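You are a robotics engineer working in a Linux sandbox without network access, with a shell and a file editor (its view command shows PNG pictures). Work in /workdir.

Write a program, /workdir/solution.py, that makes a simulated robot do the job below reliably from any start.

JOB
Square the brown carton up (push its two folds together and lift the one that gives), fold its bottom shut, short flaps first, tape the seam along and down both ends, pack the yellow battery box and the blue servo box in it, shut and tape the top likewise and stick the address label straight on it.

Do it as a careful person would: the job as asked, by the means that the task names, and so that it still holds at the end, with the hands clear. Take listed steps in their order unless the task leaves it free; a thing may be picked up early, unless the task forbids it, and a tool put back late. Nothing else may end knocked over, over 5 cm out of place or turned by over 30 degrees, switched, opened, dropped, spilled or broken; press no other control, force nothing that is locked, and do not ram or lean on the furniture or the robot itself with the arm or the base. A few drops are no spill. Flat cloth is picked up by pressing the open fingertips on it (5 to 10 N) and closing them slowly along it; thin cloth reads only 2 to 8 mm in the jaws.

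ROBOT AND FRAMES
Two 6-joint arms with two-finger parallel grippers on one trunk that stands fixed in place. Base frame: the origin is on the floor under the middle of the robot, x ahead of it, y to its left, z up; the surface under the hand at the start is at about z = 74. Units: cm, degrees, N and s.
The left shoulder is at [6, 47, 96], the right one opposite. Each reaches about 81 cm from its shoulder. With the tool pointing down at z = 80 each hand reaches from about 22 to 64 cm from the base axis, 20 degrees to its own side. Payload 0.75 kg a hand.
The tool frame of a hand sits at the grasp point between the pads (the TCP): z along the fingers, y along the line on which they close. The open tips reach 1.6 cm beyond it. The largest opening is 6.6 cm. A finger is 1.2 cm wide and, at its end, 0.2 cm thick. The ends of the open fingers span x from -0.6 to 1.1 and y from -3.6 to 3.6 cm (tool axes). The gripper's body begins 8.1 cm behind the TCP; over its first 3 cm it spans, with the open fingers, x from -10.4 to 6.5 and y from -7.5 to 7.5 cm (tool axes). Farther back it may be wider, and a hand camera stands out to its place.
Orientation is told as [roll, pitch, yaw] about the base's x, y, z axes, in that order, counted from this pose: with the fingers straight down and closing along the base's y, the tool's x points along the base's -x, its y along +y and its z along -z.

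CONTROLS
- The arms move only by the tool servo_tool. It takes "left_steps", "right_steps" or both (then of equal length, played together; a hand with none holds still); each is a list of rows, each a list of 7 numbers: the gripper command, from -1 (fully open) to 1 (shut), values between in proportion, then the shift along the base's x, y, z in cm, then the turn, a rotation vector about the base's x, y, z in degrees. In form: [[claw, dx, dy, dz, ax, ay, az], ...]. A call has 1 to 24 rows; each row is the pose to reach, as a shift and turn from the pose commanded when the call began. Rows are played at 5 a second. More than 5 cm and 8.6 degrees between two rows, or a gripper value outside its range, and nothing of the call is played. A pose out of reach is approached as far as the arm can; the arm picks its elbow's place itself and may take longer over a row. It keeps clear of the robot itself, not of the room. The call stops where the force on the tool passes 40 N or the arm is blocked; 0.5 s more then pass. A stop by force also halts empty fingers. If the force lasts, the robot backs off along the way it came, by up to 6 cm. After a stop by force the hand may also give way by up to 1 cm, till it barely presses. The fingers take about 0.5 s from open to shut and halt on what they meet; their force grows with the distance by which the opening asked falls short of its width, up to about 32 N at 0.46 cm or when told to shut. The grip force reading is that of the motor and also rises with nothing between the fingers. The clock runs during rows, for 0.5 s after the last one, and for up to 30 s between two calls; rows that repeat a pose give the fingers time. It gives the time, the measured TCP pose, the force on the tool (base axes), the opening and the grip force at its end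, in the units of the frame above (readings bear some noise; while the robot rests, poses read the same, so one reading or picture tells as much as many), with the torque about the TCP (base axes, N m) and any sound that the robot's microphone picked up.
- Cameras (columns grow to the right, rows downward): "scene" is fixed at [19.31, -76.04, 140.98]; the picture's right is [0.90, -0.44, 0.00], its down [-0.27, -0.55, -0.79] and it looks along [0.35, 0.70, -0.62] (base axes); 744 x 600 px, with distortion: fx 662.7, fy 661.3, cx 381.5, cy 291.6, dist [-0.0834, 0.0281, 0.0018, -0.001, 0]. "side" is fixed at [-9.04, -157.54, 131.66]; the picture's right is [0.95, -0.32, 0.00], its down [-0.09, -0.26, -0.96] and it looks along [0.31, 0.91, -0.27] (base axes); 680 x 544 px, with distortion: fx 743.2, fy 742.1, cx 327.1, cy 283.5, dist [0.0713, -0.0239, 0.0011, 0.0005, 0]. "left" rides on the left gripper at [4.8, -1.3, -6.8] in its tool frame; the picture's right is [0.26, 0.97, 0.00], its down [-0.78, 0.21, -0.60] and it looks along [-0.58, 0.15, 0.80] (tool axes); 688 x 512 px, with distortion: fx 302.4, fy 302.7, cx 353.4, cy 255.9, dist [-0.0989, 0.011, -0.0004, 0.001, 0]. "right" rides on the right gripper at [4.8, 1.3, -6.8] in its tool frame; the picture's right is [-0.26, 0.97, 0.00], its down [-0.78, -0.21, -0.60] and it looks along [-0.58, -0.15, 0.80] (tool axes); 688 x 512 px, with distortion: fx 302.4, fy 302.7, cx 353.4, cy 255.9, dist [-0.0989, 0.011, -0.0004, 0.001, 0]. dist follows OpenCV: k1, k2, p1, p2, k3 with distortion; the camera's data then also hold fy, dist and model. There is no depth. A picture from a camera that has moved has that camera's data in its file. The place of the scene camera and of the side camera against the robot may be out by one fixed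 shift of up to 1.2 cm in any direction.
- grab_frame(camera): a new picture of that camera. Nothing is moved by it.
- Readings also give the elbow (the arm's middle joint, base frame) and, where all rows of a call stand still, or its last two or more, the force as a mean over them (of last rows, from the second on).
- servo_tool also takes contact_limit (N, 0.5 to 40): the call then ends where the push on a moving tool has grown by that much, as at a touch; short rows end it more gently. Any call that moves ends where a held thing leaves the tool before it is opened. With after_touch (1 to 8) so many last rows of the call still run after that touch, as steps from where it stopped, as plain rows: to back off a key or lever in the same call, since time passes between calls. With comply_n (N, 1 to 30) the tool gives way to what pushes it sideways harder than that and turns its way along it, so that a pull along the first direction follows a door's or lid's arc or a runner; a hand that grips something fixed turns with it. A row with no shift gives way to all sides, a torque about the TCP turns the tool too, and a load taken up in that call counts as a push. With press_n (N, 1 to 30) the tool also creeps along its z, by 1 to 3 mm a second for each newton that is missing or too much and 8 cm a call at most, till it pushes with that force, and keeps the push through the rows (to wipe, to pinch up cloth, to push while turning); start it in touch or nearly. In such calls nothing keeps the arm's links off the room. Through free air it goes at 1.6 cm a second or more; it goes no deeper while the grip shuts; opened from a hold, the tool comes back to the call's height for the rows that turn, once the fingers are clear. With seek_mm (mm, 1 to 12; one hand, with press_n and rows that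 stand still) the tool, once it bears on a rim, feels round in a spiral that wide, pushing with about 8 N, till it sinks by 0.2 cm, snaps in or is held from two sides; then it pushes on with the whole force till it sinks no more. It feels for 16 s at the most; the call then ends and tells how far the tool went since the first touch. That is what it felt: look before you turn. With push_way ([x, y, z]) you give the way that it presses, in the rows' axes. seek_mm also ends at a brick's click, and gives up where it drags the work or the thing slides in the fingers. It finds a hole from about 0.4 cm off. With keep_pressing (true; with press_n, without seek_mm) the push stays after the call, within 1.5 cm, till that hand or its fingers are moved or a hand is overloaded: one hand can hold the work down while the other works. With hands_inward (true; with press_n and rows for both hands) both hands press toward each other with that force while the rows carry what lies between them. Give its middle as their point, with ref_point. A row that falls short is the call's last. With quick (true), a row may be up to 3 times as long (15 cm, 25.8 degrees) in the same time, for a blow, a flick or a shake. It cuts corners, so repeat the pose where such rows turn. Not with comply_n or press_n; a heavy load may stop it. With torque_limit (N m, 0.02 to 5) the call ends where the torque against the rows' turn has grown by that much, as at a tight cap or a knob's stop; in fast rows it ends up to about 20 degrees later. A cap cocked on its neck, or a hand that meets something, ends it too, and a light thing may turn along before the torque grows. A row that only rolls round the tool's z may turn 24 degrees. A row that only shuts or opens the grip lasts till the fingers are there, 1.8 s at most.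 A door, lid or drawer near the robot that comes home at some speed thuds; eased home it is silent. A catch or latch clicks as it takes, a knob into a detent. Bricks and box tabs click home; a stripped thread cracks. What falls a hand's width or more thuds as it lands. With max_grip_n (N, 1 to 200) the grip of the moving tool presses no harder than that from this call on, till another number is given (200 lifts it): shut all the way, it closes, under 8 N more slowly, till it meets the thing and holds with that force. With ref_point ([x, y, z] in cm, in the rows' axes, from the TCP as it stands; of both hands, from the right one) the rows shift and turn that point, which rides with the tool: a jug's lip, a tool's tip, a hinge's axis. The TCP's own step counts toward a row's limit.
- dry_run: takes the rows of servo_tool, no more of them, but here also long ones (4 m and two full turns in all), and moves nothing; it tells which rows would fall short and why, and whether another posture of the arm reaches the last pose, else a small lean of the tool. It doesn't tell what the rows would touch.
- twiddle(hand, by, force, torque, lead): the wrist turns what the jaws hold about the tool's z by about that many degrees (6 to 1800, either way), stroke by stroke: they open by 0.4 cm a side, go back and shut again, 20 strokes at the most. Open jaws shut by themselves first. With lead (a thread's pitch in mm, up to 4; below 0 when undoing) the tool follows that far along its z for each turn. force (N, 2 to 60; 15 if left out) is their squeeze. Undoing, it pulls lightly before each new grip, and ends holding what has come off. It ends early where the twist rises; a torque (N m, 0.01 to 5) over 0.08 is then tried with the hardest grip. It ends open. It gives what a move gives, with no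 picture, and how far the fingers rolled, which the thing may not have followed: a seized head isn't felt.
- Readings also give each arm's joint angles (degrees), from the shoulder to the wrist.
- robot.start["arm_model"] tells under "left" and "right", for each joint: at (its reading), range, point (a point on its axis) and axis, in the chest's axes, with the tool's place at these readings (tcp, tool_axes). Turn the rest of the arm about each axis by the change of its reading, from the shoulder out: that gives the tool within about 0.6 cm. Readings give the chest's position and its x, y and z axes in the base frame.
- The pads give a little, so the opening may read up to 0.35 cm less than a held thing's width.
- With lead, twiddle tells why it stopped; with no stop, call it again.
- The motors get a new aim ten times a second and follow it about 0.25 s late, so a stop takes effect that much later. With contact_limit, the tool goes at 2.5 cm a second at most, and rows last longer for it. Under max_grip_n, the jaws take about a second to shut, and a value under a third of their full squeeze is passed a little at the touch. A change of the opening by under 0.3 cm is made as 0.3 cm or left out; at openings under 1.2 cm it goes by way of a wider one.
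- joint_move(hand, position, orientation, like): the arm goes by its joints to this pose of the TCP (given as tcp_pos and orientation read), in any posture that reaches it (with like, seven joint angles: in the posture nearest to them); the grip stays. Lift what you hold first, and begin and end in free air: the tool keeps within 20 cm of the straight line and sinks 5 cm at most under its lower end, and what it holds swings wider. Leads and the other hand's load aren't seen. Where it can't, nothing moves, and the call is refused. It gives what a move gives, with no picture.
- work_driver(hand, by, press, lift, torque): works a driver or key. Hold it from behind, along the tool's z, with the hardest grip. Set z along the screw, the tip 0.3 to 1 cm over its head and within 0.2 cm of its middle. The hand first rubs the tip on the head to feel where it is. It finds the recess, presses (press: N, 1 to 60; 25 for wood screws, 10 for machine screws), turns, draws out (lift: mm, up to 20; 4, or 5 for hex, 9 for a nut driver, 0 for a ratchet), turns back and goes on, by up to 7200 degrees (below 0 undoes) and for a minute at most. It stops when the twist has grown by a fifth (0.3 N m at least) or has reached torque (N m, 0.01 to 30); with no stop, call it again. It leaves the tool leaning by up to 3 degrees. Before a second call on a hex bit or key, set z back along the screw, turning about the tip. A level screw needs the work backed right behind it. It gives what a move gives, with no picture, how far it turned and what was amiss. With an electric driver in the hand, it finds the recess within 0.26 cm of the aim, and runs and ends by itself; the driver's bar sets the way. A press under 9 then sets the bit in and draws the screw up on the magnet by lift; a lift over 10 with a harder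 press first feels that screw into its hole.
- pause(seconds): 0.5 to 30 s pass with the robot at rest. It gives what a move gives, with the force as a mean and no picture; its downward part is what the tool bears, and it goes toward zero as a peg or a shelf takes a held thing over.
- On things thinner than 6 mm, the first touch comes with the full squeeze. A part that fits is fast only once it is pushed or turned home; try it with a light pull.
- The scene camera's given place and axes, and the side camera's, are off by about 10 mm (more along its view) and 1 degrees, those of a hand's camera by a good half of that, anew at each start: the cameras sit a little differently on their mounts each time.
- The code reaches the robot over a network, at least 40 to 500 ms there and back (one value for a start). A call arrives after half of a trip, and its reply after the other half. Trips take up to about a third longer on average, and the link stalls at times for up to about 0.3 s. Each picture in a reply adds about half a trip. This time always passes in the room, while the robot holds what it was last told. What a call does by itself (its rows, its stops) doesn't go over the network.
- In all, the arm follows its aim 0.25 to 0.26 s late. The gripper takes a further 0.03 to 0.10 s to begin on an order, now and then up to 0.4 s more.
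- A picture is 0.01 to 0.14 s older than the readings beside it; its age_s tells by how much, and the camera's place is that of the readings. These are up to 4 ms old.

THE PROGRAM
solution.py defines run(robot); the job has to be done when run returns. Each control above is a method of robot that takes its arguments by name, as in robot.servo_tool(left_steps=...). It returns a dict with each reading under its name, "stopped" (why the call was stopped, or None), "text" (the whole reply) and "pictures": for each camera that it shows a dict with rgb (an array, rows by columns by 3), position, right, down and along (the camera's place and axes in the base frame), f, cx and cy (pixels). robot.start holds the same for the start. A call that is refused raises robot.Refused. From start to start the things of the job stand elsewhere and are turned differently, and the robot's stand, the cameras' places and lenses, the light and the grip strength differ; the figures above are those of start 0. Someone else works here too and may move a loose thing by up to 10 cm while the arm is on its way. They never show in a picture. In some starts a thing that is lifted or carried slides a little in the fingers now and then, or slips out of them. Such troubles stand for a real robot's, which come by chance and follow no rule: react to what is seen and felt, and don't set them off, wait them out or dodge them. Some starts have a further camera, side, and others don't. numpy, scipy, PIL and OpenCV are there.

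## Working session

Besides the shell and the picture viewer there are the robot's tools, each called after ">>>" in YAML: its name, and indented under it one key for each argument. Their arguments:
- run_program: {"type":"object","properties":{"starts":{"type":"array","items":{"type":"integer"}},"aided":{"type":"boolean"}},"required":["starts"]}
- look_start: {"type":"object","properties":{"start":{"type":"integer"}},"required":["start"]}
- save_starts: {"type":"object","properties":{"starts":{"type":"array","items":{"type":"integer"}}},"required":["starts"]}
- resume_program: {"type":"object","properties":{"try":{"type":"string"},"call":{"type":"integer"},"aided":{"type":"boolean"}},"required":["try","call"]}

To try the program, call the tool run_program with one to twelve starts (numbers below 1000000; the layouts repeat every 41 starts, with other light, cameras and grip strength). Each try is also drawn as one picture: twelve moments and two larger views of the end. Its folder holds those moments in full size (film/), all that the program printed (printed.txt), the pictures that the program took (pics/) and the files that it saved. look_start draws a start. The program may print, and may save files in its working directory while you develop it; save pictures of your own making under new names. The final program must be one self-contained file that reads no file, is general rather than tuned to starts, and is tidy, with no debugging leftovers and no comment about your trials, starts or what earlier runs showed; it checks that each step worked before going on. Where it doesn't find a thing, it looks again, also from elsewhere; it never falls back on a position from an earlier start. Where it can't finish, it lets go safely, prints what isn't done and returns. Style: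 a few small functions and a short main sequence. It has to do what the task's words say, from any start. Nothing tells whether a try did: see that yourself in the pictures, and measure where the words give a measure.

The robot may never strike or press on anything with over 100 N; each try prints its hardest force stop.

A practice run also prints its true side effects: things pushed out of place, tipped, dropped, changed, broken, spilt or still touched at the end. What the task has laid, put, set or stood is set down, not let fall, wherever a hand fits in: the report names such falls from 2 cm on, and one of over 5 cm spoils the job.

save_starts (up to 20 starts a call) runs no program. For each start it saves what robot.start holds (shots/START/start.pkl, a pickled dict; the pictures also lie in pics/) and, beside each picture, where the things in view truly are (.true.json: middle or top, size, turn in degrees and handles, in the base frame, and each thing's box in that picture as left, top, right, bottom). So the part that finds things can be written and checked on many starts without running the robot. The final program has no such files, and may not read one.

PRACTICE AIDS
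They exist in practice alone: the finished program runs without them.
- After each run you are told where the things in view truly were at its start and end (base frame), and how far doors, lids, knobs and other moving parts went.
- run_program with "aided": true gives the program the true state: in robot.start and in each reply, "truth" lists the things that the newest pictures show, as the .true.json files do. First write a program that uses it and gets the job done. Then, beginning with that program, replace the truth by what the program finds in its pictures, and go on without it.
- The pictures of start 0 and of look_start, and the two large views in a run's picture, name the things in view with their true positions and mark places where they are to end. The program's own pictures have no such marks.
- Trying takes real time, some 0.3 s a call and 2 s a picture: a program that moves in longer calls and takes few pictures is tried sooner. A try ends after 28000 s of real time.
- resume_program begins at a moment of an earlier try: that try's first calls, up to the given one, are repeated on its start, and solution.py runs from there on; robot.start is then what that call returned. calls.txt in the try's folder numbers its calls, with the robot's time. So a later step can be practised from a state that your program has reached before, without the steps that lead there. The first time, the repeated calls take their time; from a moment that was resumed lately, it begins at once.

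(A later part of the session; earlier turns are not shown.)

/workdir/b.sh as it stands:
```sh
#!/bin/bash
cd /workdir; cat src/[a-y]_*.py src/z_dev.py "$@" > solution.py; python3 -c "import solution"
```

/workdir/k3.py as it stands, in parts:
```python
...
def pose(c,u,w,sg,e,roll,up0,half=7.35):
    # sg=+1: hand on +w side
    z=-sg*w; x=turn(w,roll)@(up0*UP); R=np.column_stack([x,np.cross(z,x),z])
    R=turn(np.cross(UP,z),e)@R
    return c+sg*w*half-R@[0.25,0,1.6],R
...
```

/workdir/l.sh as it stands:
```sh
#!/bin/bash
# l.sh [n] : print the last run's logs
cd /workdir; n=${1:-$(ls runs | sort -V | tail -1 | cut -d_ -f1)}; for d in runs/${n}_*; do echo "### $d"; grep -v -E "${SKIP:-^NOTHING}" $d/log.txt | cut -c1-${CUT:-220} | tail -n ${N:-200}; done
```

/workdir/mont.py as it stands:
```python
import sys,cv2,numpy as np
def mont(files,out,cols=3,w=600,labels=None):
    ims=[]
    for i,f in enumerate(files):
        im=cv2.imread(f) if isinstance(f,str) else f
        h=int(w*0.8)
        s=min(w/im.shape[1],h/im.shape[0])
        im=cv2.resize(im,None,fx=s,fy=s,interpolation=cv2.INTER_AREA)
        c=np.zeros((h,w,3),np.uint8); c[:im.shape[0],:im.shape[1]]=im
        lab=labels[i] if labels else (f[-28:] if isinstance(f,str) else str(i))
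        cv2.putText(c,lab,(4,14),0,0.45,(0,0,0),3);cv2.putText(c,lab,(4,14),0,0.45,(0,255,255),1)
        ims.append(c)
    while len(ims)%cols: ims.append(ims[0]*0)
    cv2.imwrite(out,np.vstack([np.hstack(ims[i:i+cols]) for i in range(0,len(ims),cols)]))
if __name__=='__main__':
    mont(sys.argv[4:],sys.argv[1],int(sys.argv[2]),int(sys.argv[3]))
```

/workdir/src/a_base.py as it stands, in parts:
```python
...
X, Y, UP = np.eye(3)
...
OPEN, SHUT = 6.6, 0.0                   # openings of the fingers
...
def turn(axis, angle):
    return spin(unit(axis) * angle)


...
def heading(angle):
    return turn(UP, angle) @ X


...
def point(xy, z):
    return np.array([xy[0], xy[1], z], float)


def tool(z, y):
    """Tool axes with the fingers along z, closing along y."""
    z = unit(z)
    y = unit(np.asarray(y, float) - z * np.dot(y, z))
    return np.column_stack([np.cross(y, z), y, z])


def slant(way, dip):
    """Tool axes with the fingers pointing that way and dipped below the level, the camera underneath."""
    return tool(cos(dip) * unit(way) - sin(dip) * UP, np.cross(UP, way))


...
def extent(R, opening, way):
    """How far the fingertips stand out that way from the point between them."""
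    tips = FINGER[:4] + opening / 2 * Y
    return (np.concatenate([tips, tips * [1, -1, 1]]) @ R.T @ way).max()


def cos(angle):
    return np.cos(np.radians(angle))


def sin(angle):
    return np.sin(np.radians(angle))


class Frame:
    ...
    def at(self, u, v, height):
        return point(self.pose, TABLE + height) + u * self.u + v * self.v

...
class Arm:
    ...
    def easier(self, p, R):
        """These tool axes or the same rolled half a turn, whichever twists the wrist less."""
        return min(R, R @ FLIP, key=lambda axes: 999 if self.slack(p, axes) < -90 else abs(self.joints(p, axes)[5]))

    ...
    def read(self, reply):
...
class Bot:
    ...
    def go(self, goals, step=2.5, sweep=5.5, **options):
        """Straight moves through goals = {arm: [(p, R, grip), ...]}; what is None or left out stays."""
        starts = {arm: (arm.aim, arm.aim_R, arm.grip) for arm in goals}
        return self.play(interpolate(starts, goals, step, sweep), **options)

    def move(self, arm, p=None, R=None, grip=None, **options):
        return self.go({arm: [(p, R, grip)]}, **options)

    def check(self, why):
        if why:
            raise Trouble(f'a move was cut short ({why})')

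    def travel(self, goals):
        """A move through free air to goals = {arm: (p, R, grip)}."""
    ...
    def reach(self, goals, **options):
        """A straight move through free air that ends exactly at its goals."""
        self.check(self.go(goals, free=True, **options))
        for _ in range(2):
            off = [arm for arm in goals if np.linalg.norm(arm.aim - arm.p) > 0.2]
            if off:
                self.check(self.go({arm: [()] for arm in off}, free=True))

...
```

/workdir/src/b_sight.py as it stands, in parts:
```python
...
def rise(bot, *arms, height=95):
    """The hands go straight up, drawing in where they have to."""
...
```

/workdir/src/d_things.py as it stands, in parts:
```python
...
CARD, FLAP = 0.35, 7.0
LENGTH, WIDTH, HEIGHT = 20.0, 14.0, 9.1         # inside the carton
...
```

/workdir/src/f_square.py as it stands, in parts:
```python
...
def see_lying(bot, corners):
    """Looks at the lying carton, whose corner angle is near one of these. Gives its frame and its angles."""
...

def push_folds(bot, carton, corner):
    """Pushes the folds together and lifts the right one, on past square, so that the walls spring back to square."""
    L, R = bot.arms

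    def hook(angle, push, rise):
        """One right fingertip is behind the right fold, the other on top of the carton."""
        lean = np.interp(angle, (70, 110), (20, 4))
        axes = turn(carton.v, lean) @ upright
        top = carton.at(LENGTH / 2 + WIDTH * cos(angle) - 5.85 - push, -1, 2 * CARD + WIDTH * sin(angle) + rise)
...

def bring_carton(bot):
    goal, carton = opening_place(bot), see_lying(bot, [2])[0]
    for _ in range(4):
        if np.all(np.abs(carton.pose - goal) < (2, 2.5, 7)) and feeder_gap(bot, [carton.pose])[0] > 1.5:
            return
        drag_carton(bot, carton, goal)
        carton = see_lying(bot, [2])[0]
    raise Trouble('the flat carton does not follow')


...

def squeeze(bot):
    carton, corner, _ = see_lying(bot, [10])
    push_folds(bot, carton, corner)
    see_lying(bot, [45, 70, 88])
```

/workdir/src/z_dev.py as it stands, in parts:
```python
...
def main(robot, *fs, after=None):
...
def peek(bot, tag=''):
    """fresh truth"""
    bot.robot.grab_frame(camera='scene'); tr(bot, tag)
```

```bash
cd /workdir; ./l.sh
```

```text
### runs/082_start38
from /workdir/runs/077_start38/03_ck_bring_carton_T463.4.pk 463.4 0.0
== start_carton
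   confirm [ 0.27 -0.41 -0.54] 0.62
   felt right -0.01
[207] at edge L(3.1 -2.1 1.1) lag(-1.1 0.1 -2.1) F(-7 -0 14) R(12.4 -9.8 1.8) lag(0.0 0.1 0.1) F(1 -4 4) lw=2 C(38.6 -7.9 74.2) -61 t0
[209] flap 15 L(3.1 -2.1 1.1) lag(-1.1 0.1 -2.1) F(-6 -1 13) R(12.5 -9.6 3.4) lag(-0.1 0.8 0.9) F(-0 -4 -12) bbf=-12 lw=2 C(38.6 -7.9 74.2) -61 t0
[211] flap 30 L(3.1 -2.0 1.1) lag(-1.1 0.0 -2.1) F(-4 1 11) R(12.6 -9.0 4.9) lag(-0.2 0.9 1.2) F(0 -3 -13) bbf=-24 lw=2 C(38.7 -7.9 74.2) -61 t0
[213] flap 45 L(3.2 -1.8 1.1) lag(-1.2 -0.2 -2.1) F(-4 1 12) R(12.7 -7.8 6.3) lag(-0.3 0.9 1.2) F(1 -3 -11) bbf=-38 lw=2 C(38.9 -7.8 74.2) -60 t0
[215] flap 55 L(3.2 -1.7 1.1) lag(-1.2 -0.3 -2.1) F(-5 2 12) R(12.6 -6.8 7.2) lag(-0.2 0.8 1.1) F(1 -5 -8) bbf=-47 lw=2 C(38.9 -7.7 74.2) -60 t0
[217] flap off L(3.2 -1.7 1.1) lag(-1.2 -0.3 -2.1) F(-4 2 13) R(12.4 -13.0 3.5) lag(-0.0 0.4 0.3) F(-1 4 -7) bbf=-21 lw=2 C(38.9 -7.8 74.2) -60 t0
[224] pinned L(3.2 -1.5 1.1) lag(-1.2 -0.5 -2.1) F(-4 2 13) R(15.6 -8.9 0.6) lag(-0.2 -0.2 -0.7) F(2 -14 19) bbf=-19 lw=2 C(39.0 -7.6 74.2) -57 t0
   felt left -0.09
[234] ready L(-8.8 -4.3 2.5) lag(0.2 0.1 0.2) F(1 -0 2) R(15.5 -8.5 0.5) lag(-0.1 -0.6 -0.6) F(1 -5 10) bbf=-20 lw=2 C(38.4 -7.3 74.5) -55 t2
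[236] under L(-6.7 -4.3 2.8) lag(0.5 0.1 0.5) F(-14 1 1) R(15.7 -8.5 0.5) lag(-0.3 -0.6 -0.6) F(3 -2 11) bbf=-20 lw=4 C(38.6 -7.5 74.8) -55 t3
[238] lifted L(-3.0 -4.1 12.8) lag(0.3 -0.1 0.4) F(-8 1 -1) R(15.8 -8.5 0.5) lag(-0.4 -0.6 -0.6) F(2 -2 9) bbf=-20 lw=34 rbf=2 C(39.7 -9.1 79.9) -54 t34
[240] lowered L(-10.4 -4.0 3.3) lag(0.2 -0.1 0.2) F(5 1 -5) R(15.8 -8.4 0.5) lag(-0.4 -0.6 -0.6) F(3 -4 10) bbf=-20 lw=8 C(39.0 -7.7 75.5) -56 t8
[242] out L(-10.4 -4.0 3.3) lag(0.2 -0.2 0.2) F(4 -0 -5) R(15.5 -14.6 3.0) lag(-0.1 0.0 -0.0) F(-0 5 -8) bbf=-20 lw=8 C(38.9 -7.7 74.2) -56 t0
CKPT start_carton call 244 time 543.9
== squeeze
   fits [ 38.74  -7.7  -55.96   9.18 -16.61] 0.88
[254] seen R(7.3 -8.5 20.4) lag(-0.1 0.2 0.2) F(-1 5 -3) bbf=-20 lw=8 C(38.9 -7.7 74.2) -56 t0
[261] closed in L(-10.4 -1.0 0.8) lag(0.2 -0.0 0.1) F(-12 -1 6) R(19.9 -1.0 2.5) lag(-0.4 0.0 0.1) F(6 10 -3) bbf=-20 lw=8 C(38.7 -7.1 74.2) -57 t0
[263] at 30 L(-10.4 -1.0 0.8) lag(0.2 -0.0 0.1) F(-9 -0 5) R(18.6 -1.2 7.4) lag(-0.8 0.2 -0.0) F(7 8 -3) bbf=-20 lw=29 C(38.7 -7.3 74.2) -57 t0
[265] at 60 L(-10.3 -1.0 0.8) lag(0.1 0.0 0.1) F(-8 -0 4) R(13.5 -1.0 12.5) lag(-0.4 -0.0 -0.0) F(2 2 -4) bbf=-20 lw=53 C(38.9 -7.5 75.0) -57 t5
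    ![266] stopped in row 15 (right hand): the force on the tool passed its limit at 49 N (the readin
FAILED Trouble('a move was cut short (stopped in row 15 (right hand): the force on the tool passe ['1134, in squeeze', '1105, in push_folds', '288, in check']
[266]  L(-10.3 -1.0 0.8) lag(0.1 -0.0 0.1) F(-3 0 2) R(9.0 0.2 17.1) lag(0.0 0.0 0.0) F(2 0 2) bbf=-20 lw=63 C(39.3 -7.0 76.6) -54 t14
```

```bash
cd /workdir
python3 mont.py v/a.png 2 640 runs/082_start38/*fail*.png
```

```text
(no output)
```

View /workdir/v/a.png

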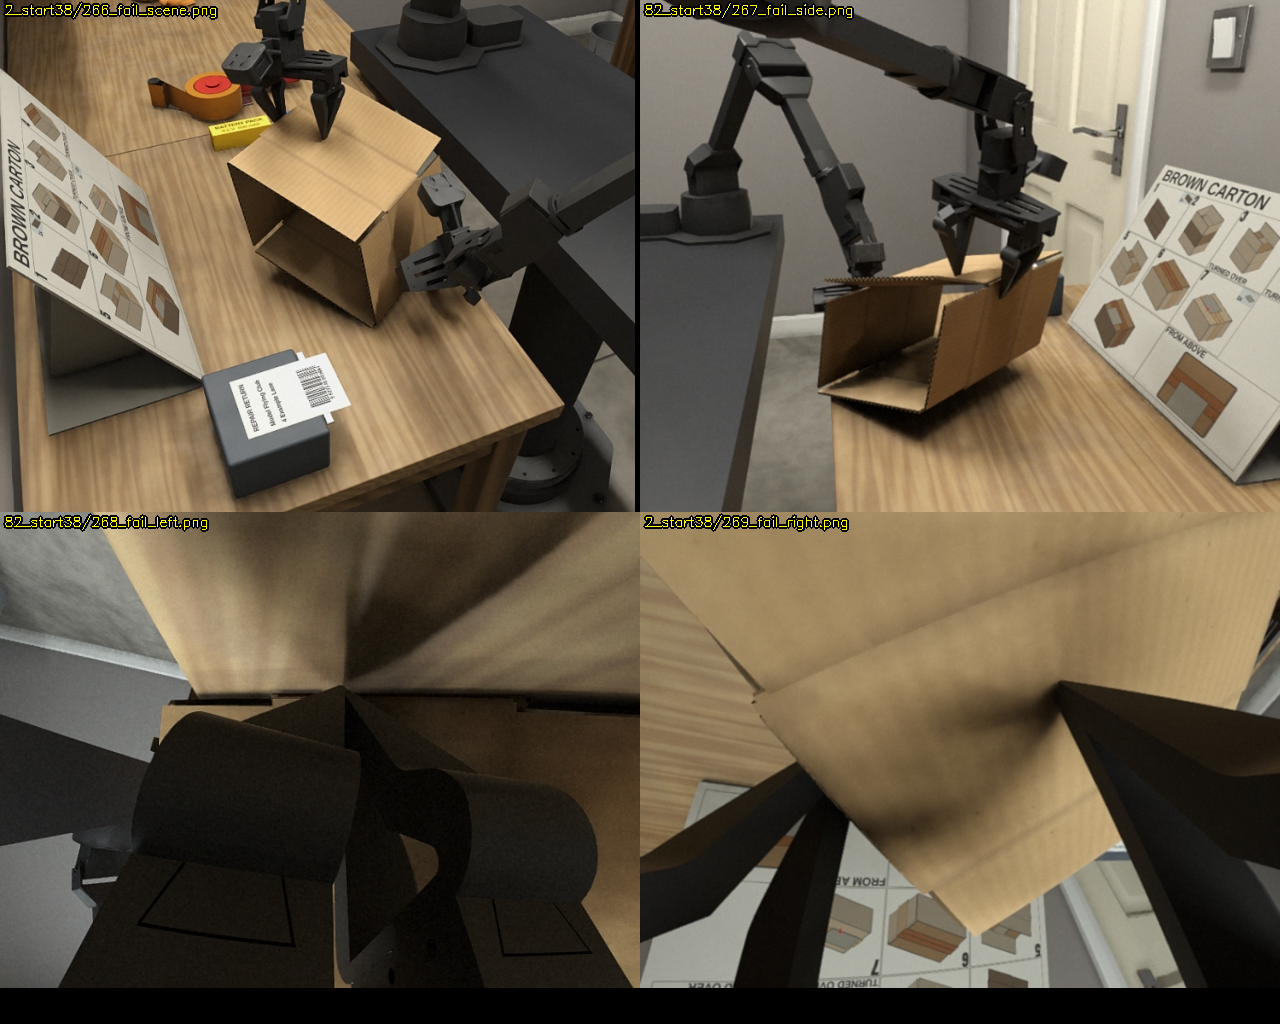

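```bash
cd /workdir; python3 - <<'E'
s=open('src/f_square.py').read()
a=s.index('def push_folds'); b=s.index("def bring_carton")
s=s[:a]+'''def right_fold(carton, angle, u, up):
    """A point near the outer edge of the right fold when the carton's corners have this angle."""
    return carton.at(LENGTH / 2 + WIDTH * cos(angle) + u, -0.5, CARD + WIDTH * sin(angle) + up)


def meet_folds(bot, carton, p, R):
    """The left fingertips come to the left fold, and the right hand to this pose. Gives the left hand's way out."""
    left = slant(heading(carton.pose[2] - 25), 42)
    stop = carton.at(-LENGTH / 2 - 0.3, -0.5, extent(left, SHUT, -UP) + 0.2)
    bot.travel({bot.L: (stop - 3 * carton.u + 13 * UP, left, SHUT), bot.R: (point(p, max(p[2] + 6, 86)), R, OPEN)})
    bot.reach({bot.L: [(stop - 2 * carton.u + UP,), (stop - 1.2 * carton.u,)], bot.R: [(p + 2 * UP,), (p,)]}, step=1.2)
    bot.check(bot.move(bot.L, stop, step=0.4))
    return {bot.L: [(stop - 5 * carton.u + 2 * UP,), (stop - 12 * carton.u + 15 * UP,)]}


def push_folds(bot, carton, corner):
    """Pushes the folds together and lifts the right one, which gives."""
    def behind(angle, push):
        R = turn(carton.v, np.interp(angle, (15, 90), (12, -8))) @ upright
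        return right_fold(carton, angle, 0.5 + extent(R, OPEN, -carton.u) - push, -min(1.5, angle / 8)), R

    upright = bot.R.easier(carton.at(15, 0, 8), tool(-UP, carton.v))
    away = meet_folds(bot, carton, *behind(corner, -1.5))
    bot.check(bot.go({bot.R: [behind(corner, 1.2)]}, step=0.4))
    peek(bot, 'closed in')  #DEV
    for angles in ([15, 20, 30], [40, 50, 60], [70, 80], [90, 98]):  #DEV
        bot.check(bot.go({bot.R: [behind(a, np.interp(a, (10, 40), (1.6, 1))) for a in angles if a > corner]}, step=0.7))
        peek(bot, f'at {angles[-1]}')  #DEV
    bot.check(bot.go({bot.R: [behind(a, -0.5) for a in range(90, 39, -10)]}, step=1.2))
    bot.check(bot.go(away))
    peek(bot, 'back')  #DEV
    rise(bot, *bot.arms)


def overbend(bot, carton, corner):
    """Draws the top on past square with two fingertips, so that the walls spring back to square."""
    def on_top(angle, press):
        return right_fold(carton, angle, -2.5, CARD + extent(R, OPEN, -UP) - press),

    R = turn(carton.v, 5) @ bot.R.easier(carton.at(10, 0, 14), tool(-UP, carton.v))
    away = meet_folds(bot, carton, *on_top(corner, -0.7), R)
    for angles in ([corner + 2], np.linspace(corner + 6, 80, 4), [88, 95]):  #DEV
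        bot.check(bot.go({bot.R: [on_top(a, 0.9 if a > corner + 3 else 0.4) for a in angles]}, step=0.5))
        peek(bot, f'at {angles[-1]}')  #DEV
    bot.check(bot.go(away))
    peek(bot, 'L away')  #DEV
    for angles in ([105, 115], [125, 134]):  #DEV
        bot.check(bot.go({bot.R: [on_top(a, 0.9) for a in angles]}, step=0.7))
        peek(bot, f'at {angles[-1]}')  #DEV
    bot.check(bot.go({bot.R: [on_top(a, np.interp(a, (85, 135), (-2, 0.3))) for a in range(135, 84, -10)]}, step=1))
    peek(bot, 'back')  #DEV
    rise(bot, *bot.arms, height=96)


'''+s[b:]
a=s.index('def squeeze')
s=s[:a]+'''def squeeze(bot):
    carton, corner, _ = see_lying(bot, [10])
    push_folds(bot, carton, corner)


def squeeze2(bot):
    carton, corner, _ = see_lying(bot, [35, 50, 65])
    overbend(bot, carton, corner)
    see_lying(bot, [45, 70, 88])
'''
open('src/f_square.py','w').write(s)
E
cat > e.py <<'E'
def run(robot):
    main(robot, take_stock, park_gun, park_boxes, bring_carton, start_carton, squeeze, squeeze2)
E
./b.sh e.py
```

```text
(no output)
```

>>> resume_program:
  try: "082_start38"
  call: 244
  aided: true

```text
start 38: the program ran to its end; ended at 704 s after 72 calls; force stops 0; side effects: none; picture: runs/083_start38/film.png
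truly, at the start (base frame, cm): brown carton middle [39.0, 0.8, 74.2], turned -100.0 degrees; yellow battery box middle [49.6, 15.2, 75.7], turned -89.0 degrees; brown carton inside top [35.1, 1.5, 81.3], turned -100.0 degrees; blue servo box middle [59.3, -1.3, 75.4], turned 58.0 degrees; address label middle [58.0, 18.0, 81.5], turned -90.0 degrees; brown carton back wall middle [36.6, -13.0, 75.1], turned to 178.0 degrees (shut 90.0, open 0.0); brown carton back bottom flap middle [28.6, -11.6, 75.1], turned to 0.0 degrees (shut 90.0, open 0.0); brown carton right wall middle [36.0, -16.0, 74.4], turned to 2.0 degrees (shut 90.0, open 0.0); brown carton right bottom flap middle [28.4, -14.6, 74.4], turned to -0.0 degrees (shut 90.0, open 0.0); brown carton back top flap middle [44.6, -14.4, 75.1], turned to 0.0 degrees (shut 90.0, open 0.0); brown carton right top flap middle [43.7, -17.3, 74.4], turned to -0.0 degrees (shut 90.0, open 0.0); brown carton front bottom flap middle [31.0, 2.2, 74.2], turned to 0.0 degrees (shut 90.0, open 0.0); brown carton left wall middle [39.5, 3.7, 74.8], turned to 2.0 degrees (shut 90.0, open 0.0); brown carton left bottom flap middle [31.9, 5.1, 74.8], turned to 0.0 degrees (shut 90.0, open 0.0); brown carton front top flap middle [47.0, -0.6, 74.2], turned to 0.0 degrees (shut 90.0, open 0.0); brown carton left top flap middle [47.2, 2.4, 74.8], turned to 0.0 degrees (shut 90.0, open 0.0)
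truly, at the end (base frame, cm): brown carton middle [39.0, -7.7, 74.2], turned -56.0 degrees; yellow battery box middle [46.9, -43.2, 75.7], turned 179.0 degrees; brown carton inside top [35.7, -9.9, 81.3], turned -56.0 degrees; blue servo box middle [34.3, -43.3, 75.4], turned 180.0 degrees; address label middle [58.0, 18.0, 81.5], turned -90.0 degrees; brown carton back bottom flap middle [38.0, -20.5, 85.5], turned to -19.6 degrees (shut 90.0, open 0.0); brown carton back wall middle [44.6, -16.1, 84.3], turned to 136.2 degrees (shut 90.0, open 0.0); brown carton left bottom flap middle [29.7, -7.7, 79.3], turned to 0.2 degrees (shut 90.0, open 0.0); brown carton left wall middle [36.2, -3.5, 79.4], turned to 43.8 degrees (shut 90.0, open 0.0); brown carton back top flap middle [51.4, -11.6, 84.3], turned to 0.0 degrees (shut 90.0, open 0.0); brown carton right bottom flap middle [41.0, -24.6, 79.1], turned to -0.4 degrees (shut 90.0, open 0.0); brown carton front bottom flap middle [32.2, -12.2, 74.2], turned to 0.5 degrees (shut 90.0, open 0.0); brown carton left top flap middle [42.6, 0.8, 79.4], turned to 0.0 degrees (shut 90.0, open 0.0); brown carton right wall middle [47.4, -20.3, 79.1], turned to 43.8 degrees (shut 90.0, open 0.0); brown carton right top flap middle [53.8, -16.0, 79.1], turned to 0.0 degrees (shut 90.0, open 0.0); brown carton front top flap middle [45.8, -3.2, 74.2], turned to 0.1 degrees (shut 90.0, open 0.0)
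truly, parts that move: brown carton back wall turns from 90 (shut) to 0 (open) degrees: 178 at the start, 77 to 178 on the way, 136.2 at the end; brown carton back bottom flap turns from 90 (shut) to 0 (open) degrees: 0 at the start, -47.4 to 0.4 on the way, -19.6 at the end; brown carton right wall turns from 90 (shut) to 0 (open) degrees: 2 at the start, 2 to 103 on the way, 43.8 at the end; brown carton right bottom flap turns from 90 (shut) to 0 (open) degrees: -0 at the start, -0.4 to 2.1 on the way, -0.4 at the end; brown carton back top flap turns from 90 (shut) to 0 (open) degrees: 0 at the start, 0 to 0 on the way, 0 at the end; brown carton right top flap turns from 90 (shut) to 0 (open) degrees: -0 at the start, -0 to -0 on the way, 0 at the end; brown carton front bottom flap turns from 90 (shut) to 0 (open) degrees: 0 at the start, 0 to 0.5 on the way, 0.5 at the end; brown carton left wall turns from 90 (shut) to 0 (open) degrees: 2 at the start, 2 to 103 on the way, 43.8 at the end
```

```bash
cd /workdir; ./l.sh
```

```text
### runs/083_start38
from /workdir/runs/082_start38/00_ck_start_carton_T543.9.pk 543.9 0.0
== squeeze
   fits [ 38.77  -7.73 -55.94   9.12 -16.54] 0.89
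[254] seen R(7.3 -8.4 20.4) lag(-0.1 0.1 0.1) F(-1 7 -1) bbf=-20 lw=8 C(38.9 -7.7 74.2) -56 t0
[263] closed in L(-10.2 -0.3 1.0) lag(-0.1 -0.2 0.1) F(-6 0 4) R(24.2 -0.5 1.3) lag(-0.0 -0.0 0.1) F(4 10 -4) bbf=-20 lw=8 C(38.7 -7.2 74.2) -56 t0
[265] at 30 L(-10.2 -0.3 0.9) lag(-0.1 -0.2 0.1) F(-6 2 6) R(23.1 -0.6 5.9) lag(-0.6 0.1 -0.0) F(7 9 -3) bbf=-20 lw=25 C(38.7 -7.3 74.3) -57 t1
[267] at 60 L(-10.2 -0.3 0.9) lag(-0.1 -0.2 0.1) F(-11 1 8) R(18.7 -0.5 11.5) lag(-1.1 0.0 -0.5) F(6 6 1) bbf=-20 lw=57 C(38.8 -7.4 74.2) -57 t0
[269] at 80 L(-10.3 -0.4 0.9) lag(-0.0 -0.1 0.2) F(-5 1 3) R(13.4 -0.2 13.5) lag(-0.4 -0.3 -0.9) F(3 -3 -3) bbf=-20 lw=82 C(39.2 -7.7 74.2) -56 t0
[271] at 98 L(-10.3 -0.4 0.8) lag(-0.0 -0.1 0.2) F(-4 0 1) R(8.8 -0.2 13.3) lag(-0.1 -0.3 -0.6) F(2 -8 4) bbf=-20 lw=103 C(39.4 -7.9 74.2) -56 t0
[274] back L(-22.2 -0.3 16.0) lag(-0.1 -0.2 0.0) F(7 0 -4) R(22.8 -0.2 7.9) lag(0.0 -0.3 -0.1) F(-2 -5 1) bbf=-20 lw=44 C(39.0 -7.5 74.2) -56 t0
CKPT squeeze call 276 time 613.9
== squeeze2
   fits [ 38.63  -7.7  -56.31  44.67 -21.31] 0.77 [ 38.65  -7.72 -56.28  44.83 -21.3 ] 0.77 [ 38.64  -7.73 -56.24  44.79 -21.47] 0.76
[286] seen bbf=-20 lw=44 C(39.0 -7.5 74.2) -56 t0
[293] at 46.83045901410145 L(-10.3 -0.6 0.9) lag(-0.0 0.1 0.1) F(-7 -0 3) R(17.1 -0.5 10.6) lag(0.0 -0.0 -0.0) F(1 0 3) bbf=-20 lw=44 C(39.0 -7.5 74.2) -56 t0
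[295] at 80.0 L(-10.2 -0.5 0.9) lag(-0.1 0.0 0.1) F(-5 -0 3) R(9.8 -0.5 13.7) lag(0.1 -0.0 -0.0) F(0 0 -4) bbf=-20 lw=44 C(39.0 -7.5 74.2) -56 t0
[297] at 95 L(-10.2 -0.5 0.9) lag(-0.1 0.0 0.1) F(-4 -0 4) R(6.3 -0.5 13.9) lag(-0.1 -0.0 -0.0) F(1 -9 -1) bbf=-20 lw=44 C(39.0 -7.5 74.2) -56 t0
[299] L away L(-22.3 -0.4 16.0) lag(-0.0 -0.1 0.1) F(7 1 -3) R(6.3 -0.4 13.9) lag(0.0 -0.1 -0.0) F(1 -7 1) bbf=-20 lw=44 C(39.0 -7.5 74.2) -56 t0
[301] at 115 L(-22.4 -0.4 16.0) lag(0.1 -0.1 0.0) F(6 1 -4) R(1.6 -0.4 12.7) lag(-0.0 -0.1 -0.1) F(3 -8 0) bbf=-20 lw=44 C(39.0 -7.5 74.2) -56 t0
[303] at 134 L(-22.4 -0.3 16.0) lag(0.1 -0.2 0.0) F(6 1 -4) R(-2.2 -0.4 10.1) lag(0.0 -0.1 -0.1) F(3 -7 2) bbf=-20 lw=44 C(39.0 -7.5 74.2) -56 t0
[305] back L(-22.4 -0.4 16.0) lag(0.1 -0.1 0.0) F(5 2 -3) R(8.8 -0.5 16.6) lag(-0.0 0.0 0.1) F(-0 11 -1) bbf=-20 lw=44 C(39.0 -7.5 74.2) -56 t0
   fits [ 39.11  -7.41 -56.3   44.33 -11.34] 0.79 [ 39.1   -7.39 -56.22  44.19 -11.22] 0.79 [ 39.1   -7.41 -56.19  44.27 -11.87] 0.78
[315] seen bbf=-20 lw=44 C(39.0 -7.5 74.2) -56 t0
CKPT squeeze2 call 316 time 703.4
```

```bash
cd /workdir; wc -l src/*.py; cat e.py; cat b.sh; cat l.sh
```

```text
  328 src/a_base.py
  213 src/b_sight.py
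  114 src/c_fit.py
  102 src/d_things.py
  203 src/e_clear.py
  201 src/f_square.py
  106 src/z_dev.py
 1267 total
def run(robot):
    main(robot, take_stock, park_gun, park_boxes, bring_carton, start_carton, squeeze, squeeze2)
#!/bin/bash
cd /workdir; cat src/[a-y]_*.py src/z_dev.py "$@" > solution.py; python3 -c "import solution"
#!/bin/bash
# l.sh [n] : print the last run's logs
cd /workdir; n=${1:-$(ls runs | sort -V | tail -1 | cut -d_ -f1)}; for d in runs/${n}_*; do echo "### $d"; grep -v -E "${SKIP:-^NOTHING}" $d/log.txt | cut -c1-${CUT:-220} | tail -n ${N:-200}; done
```

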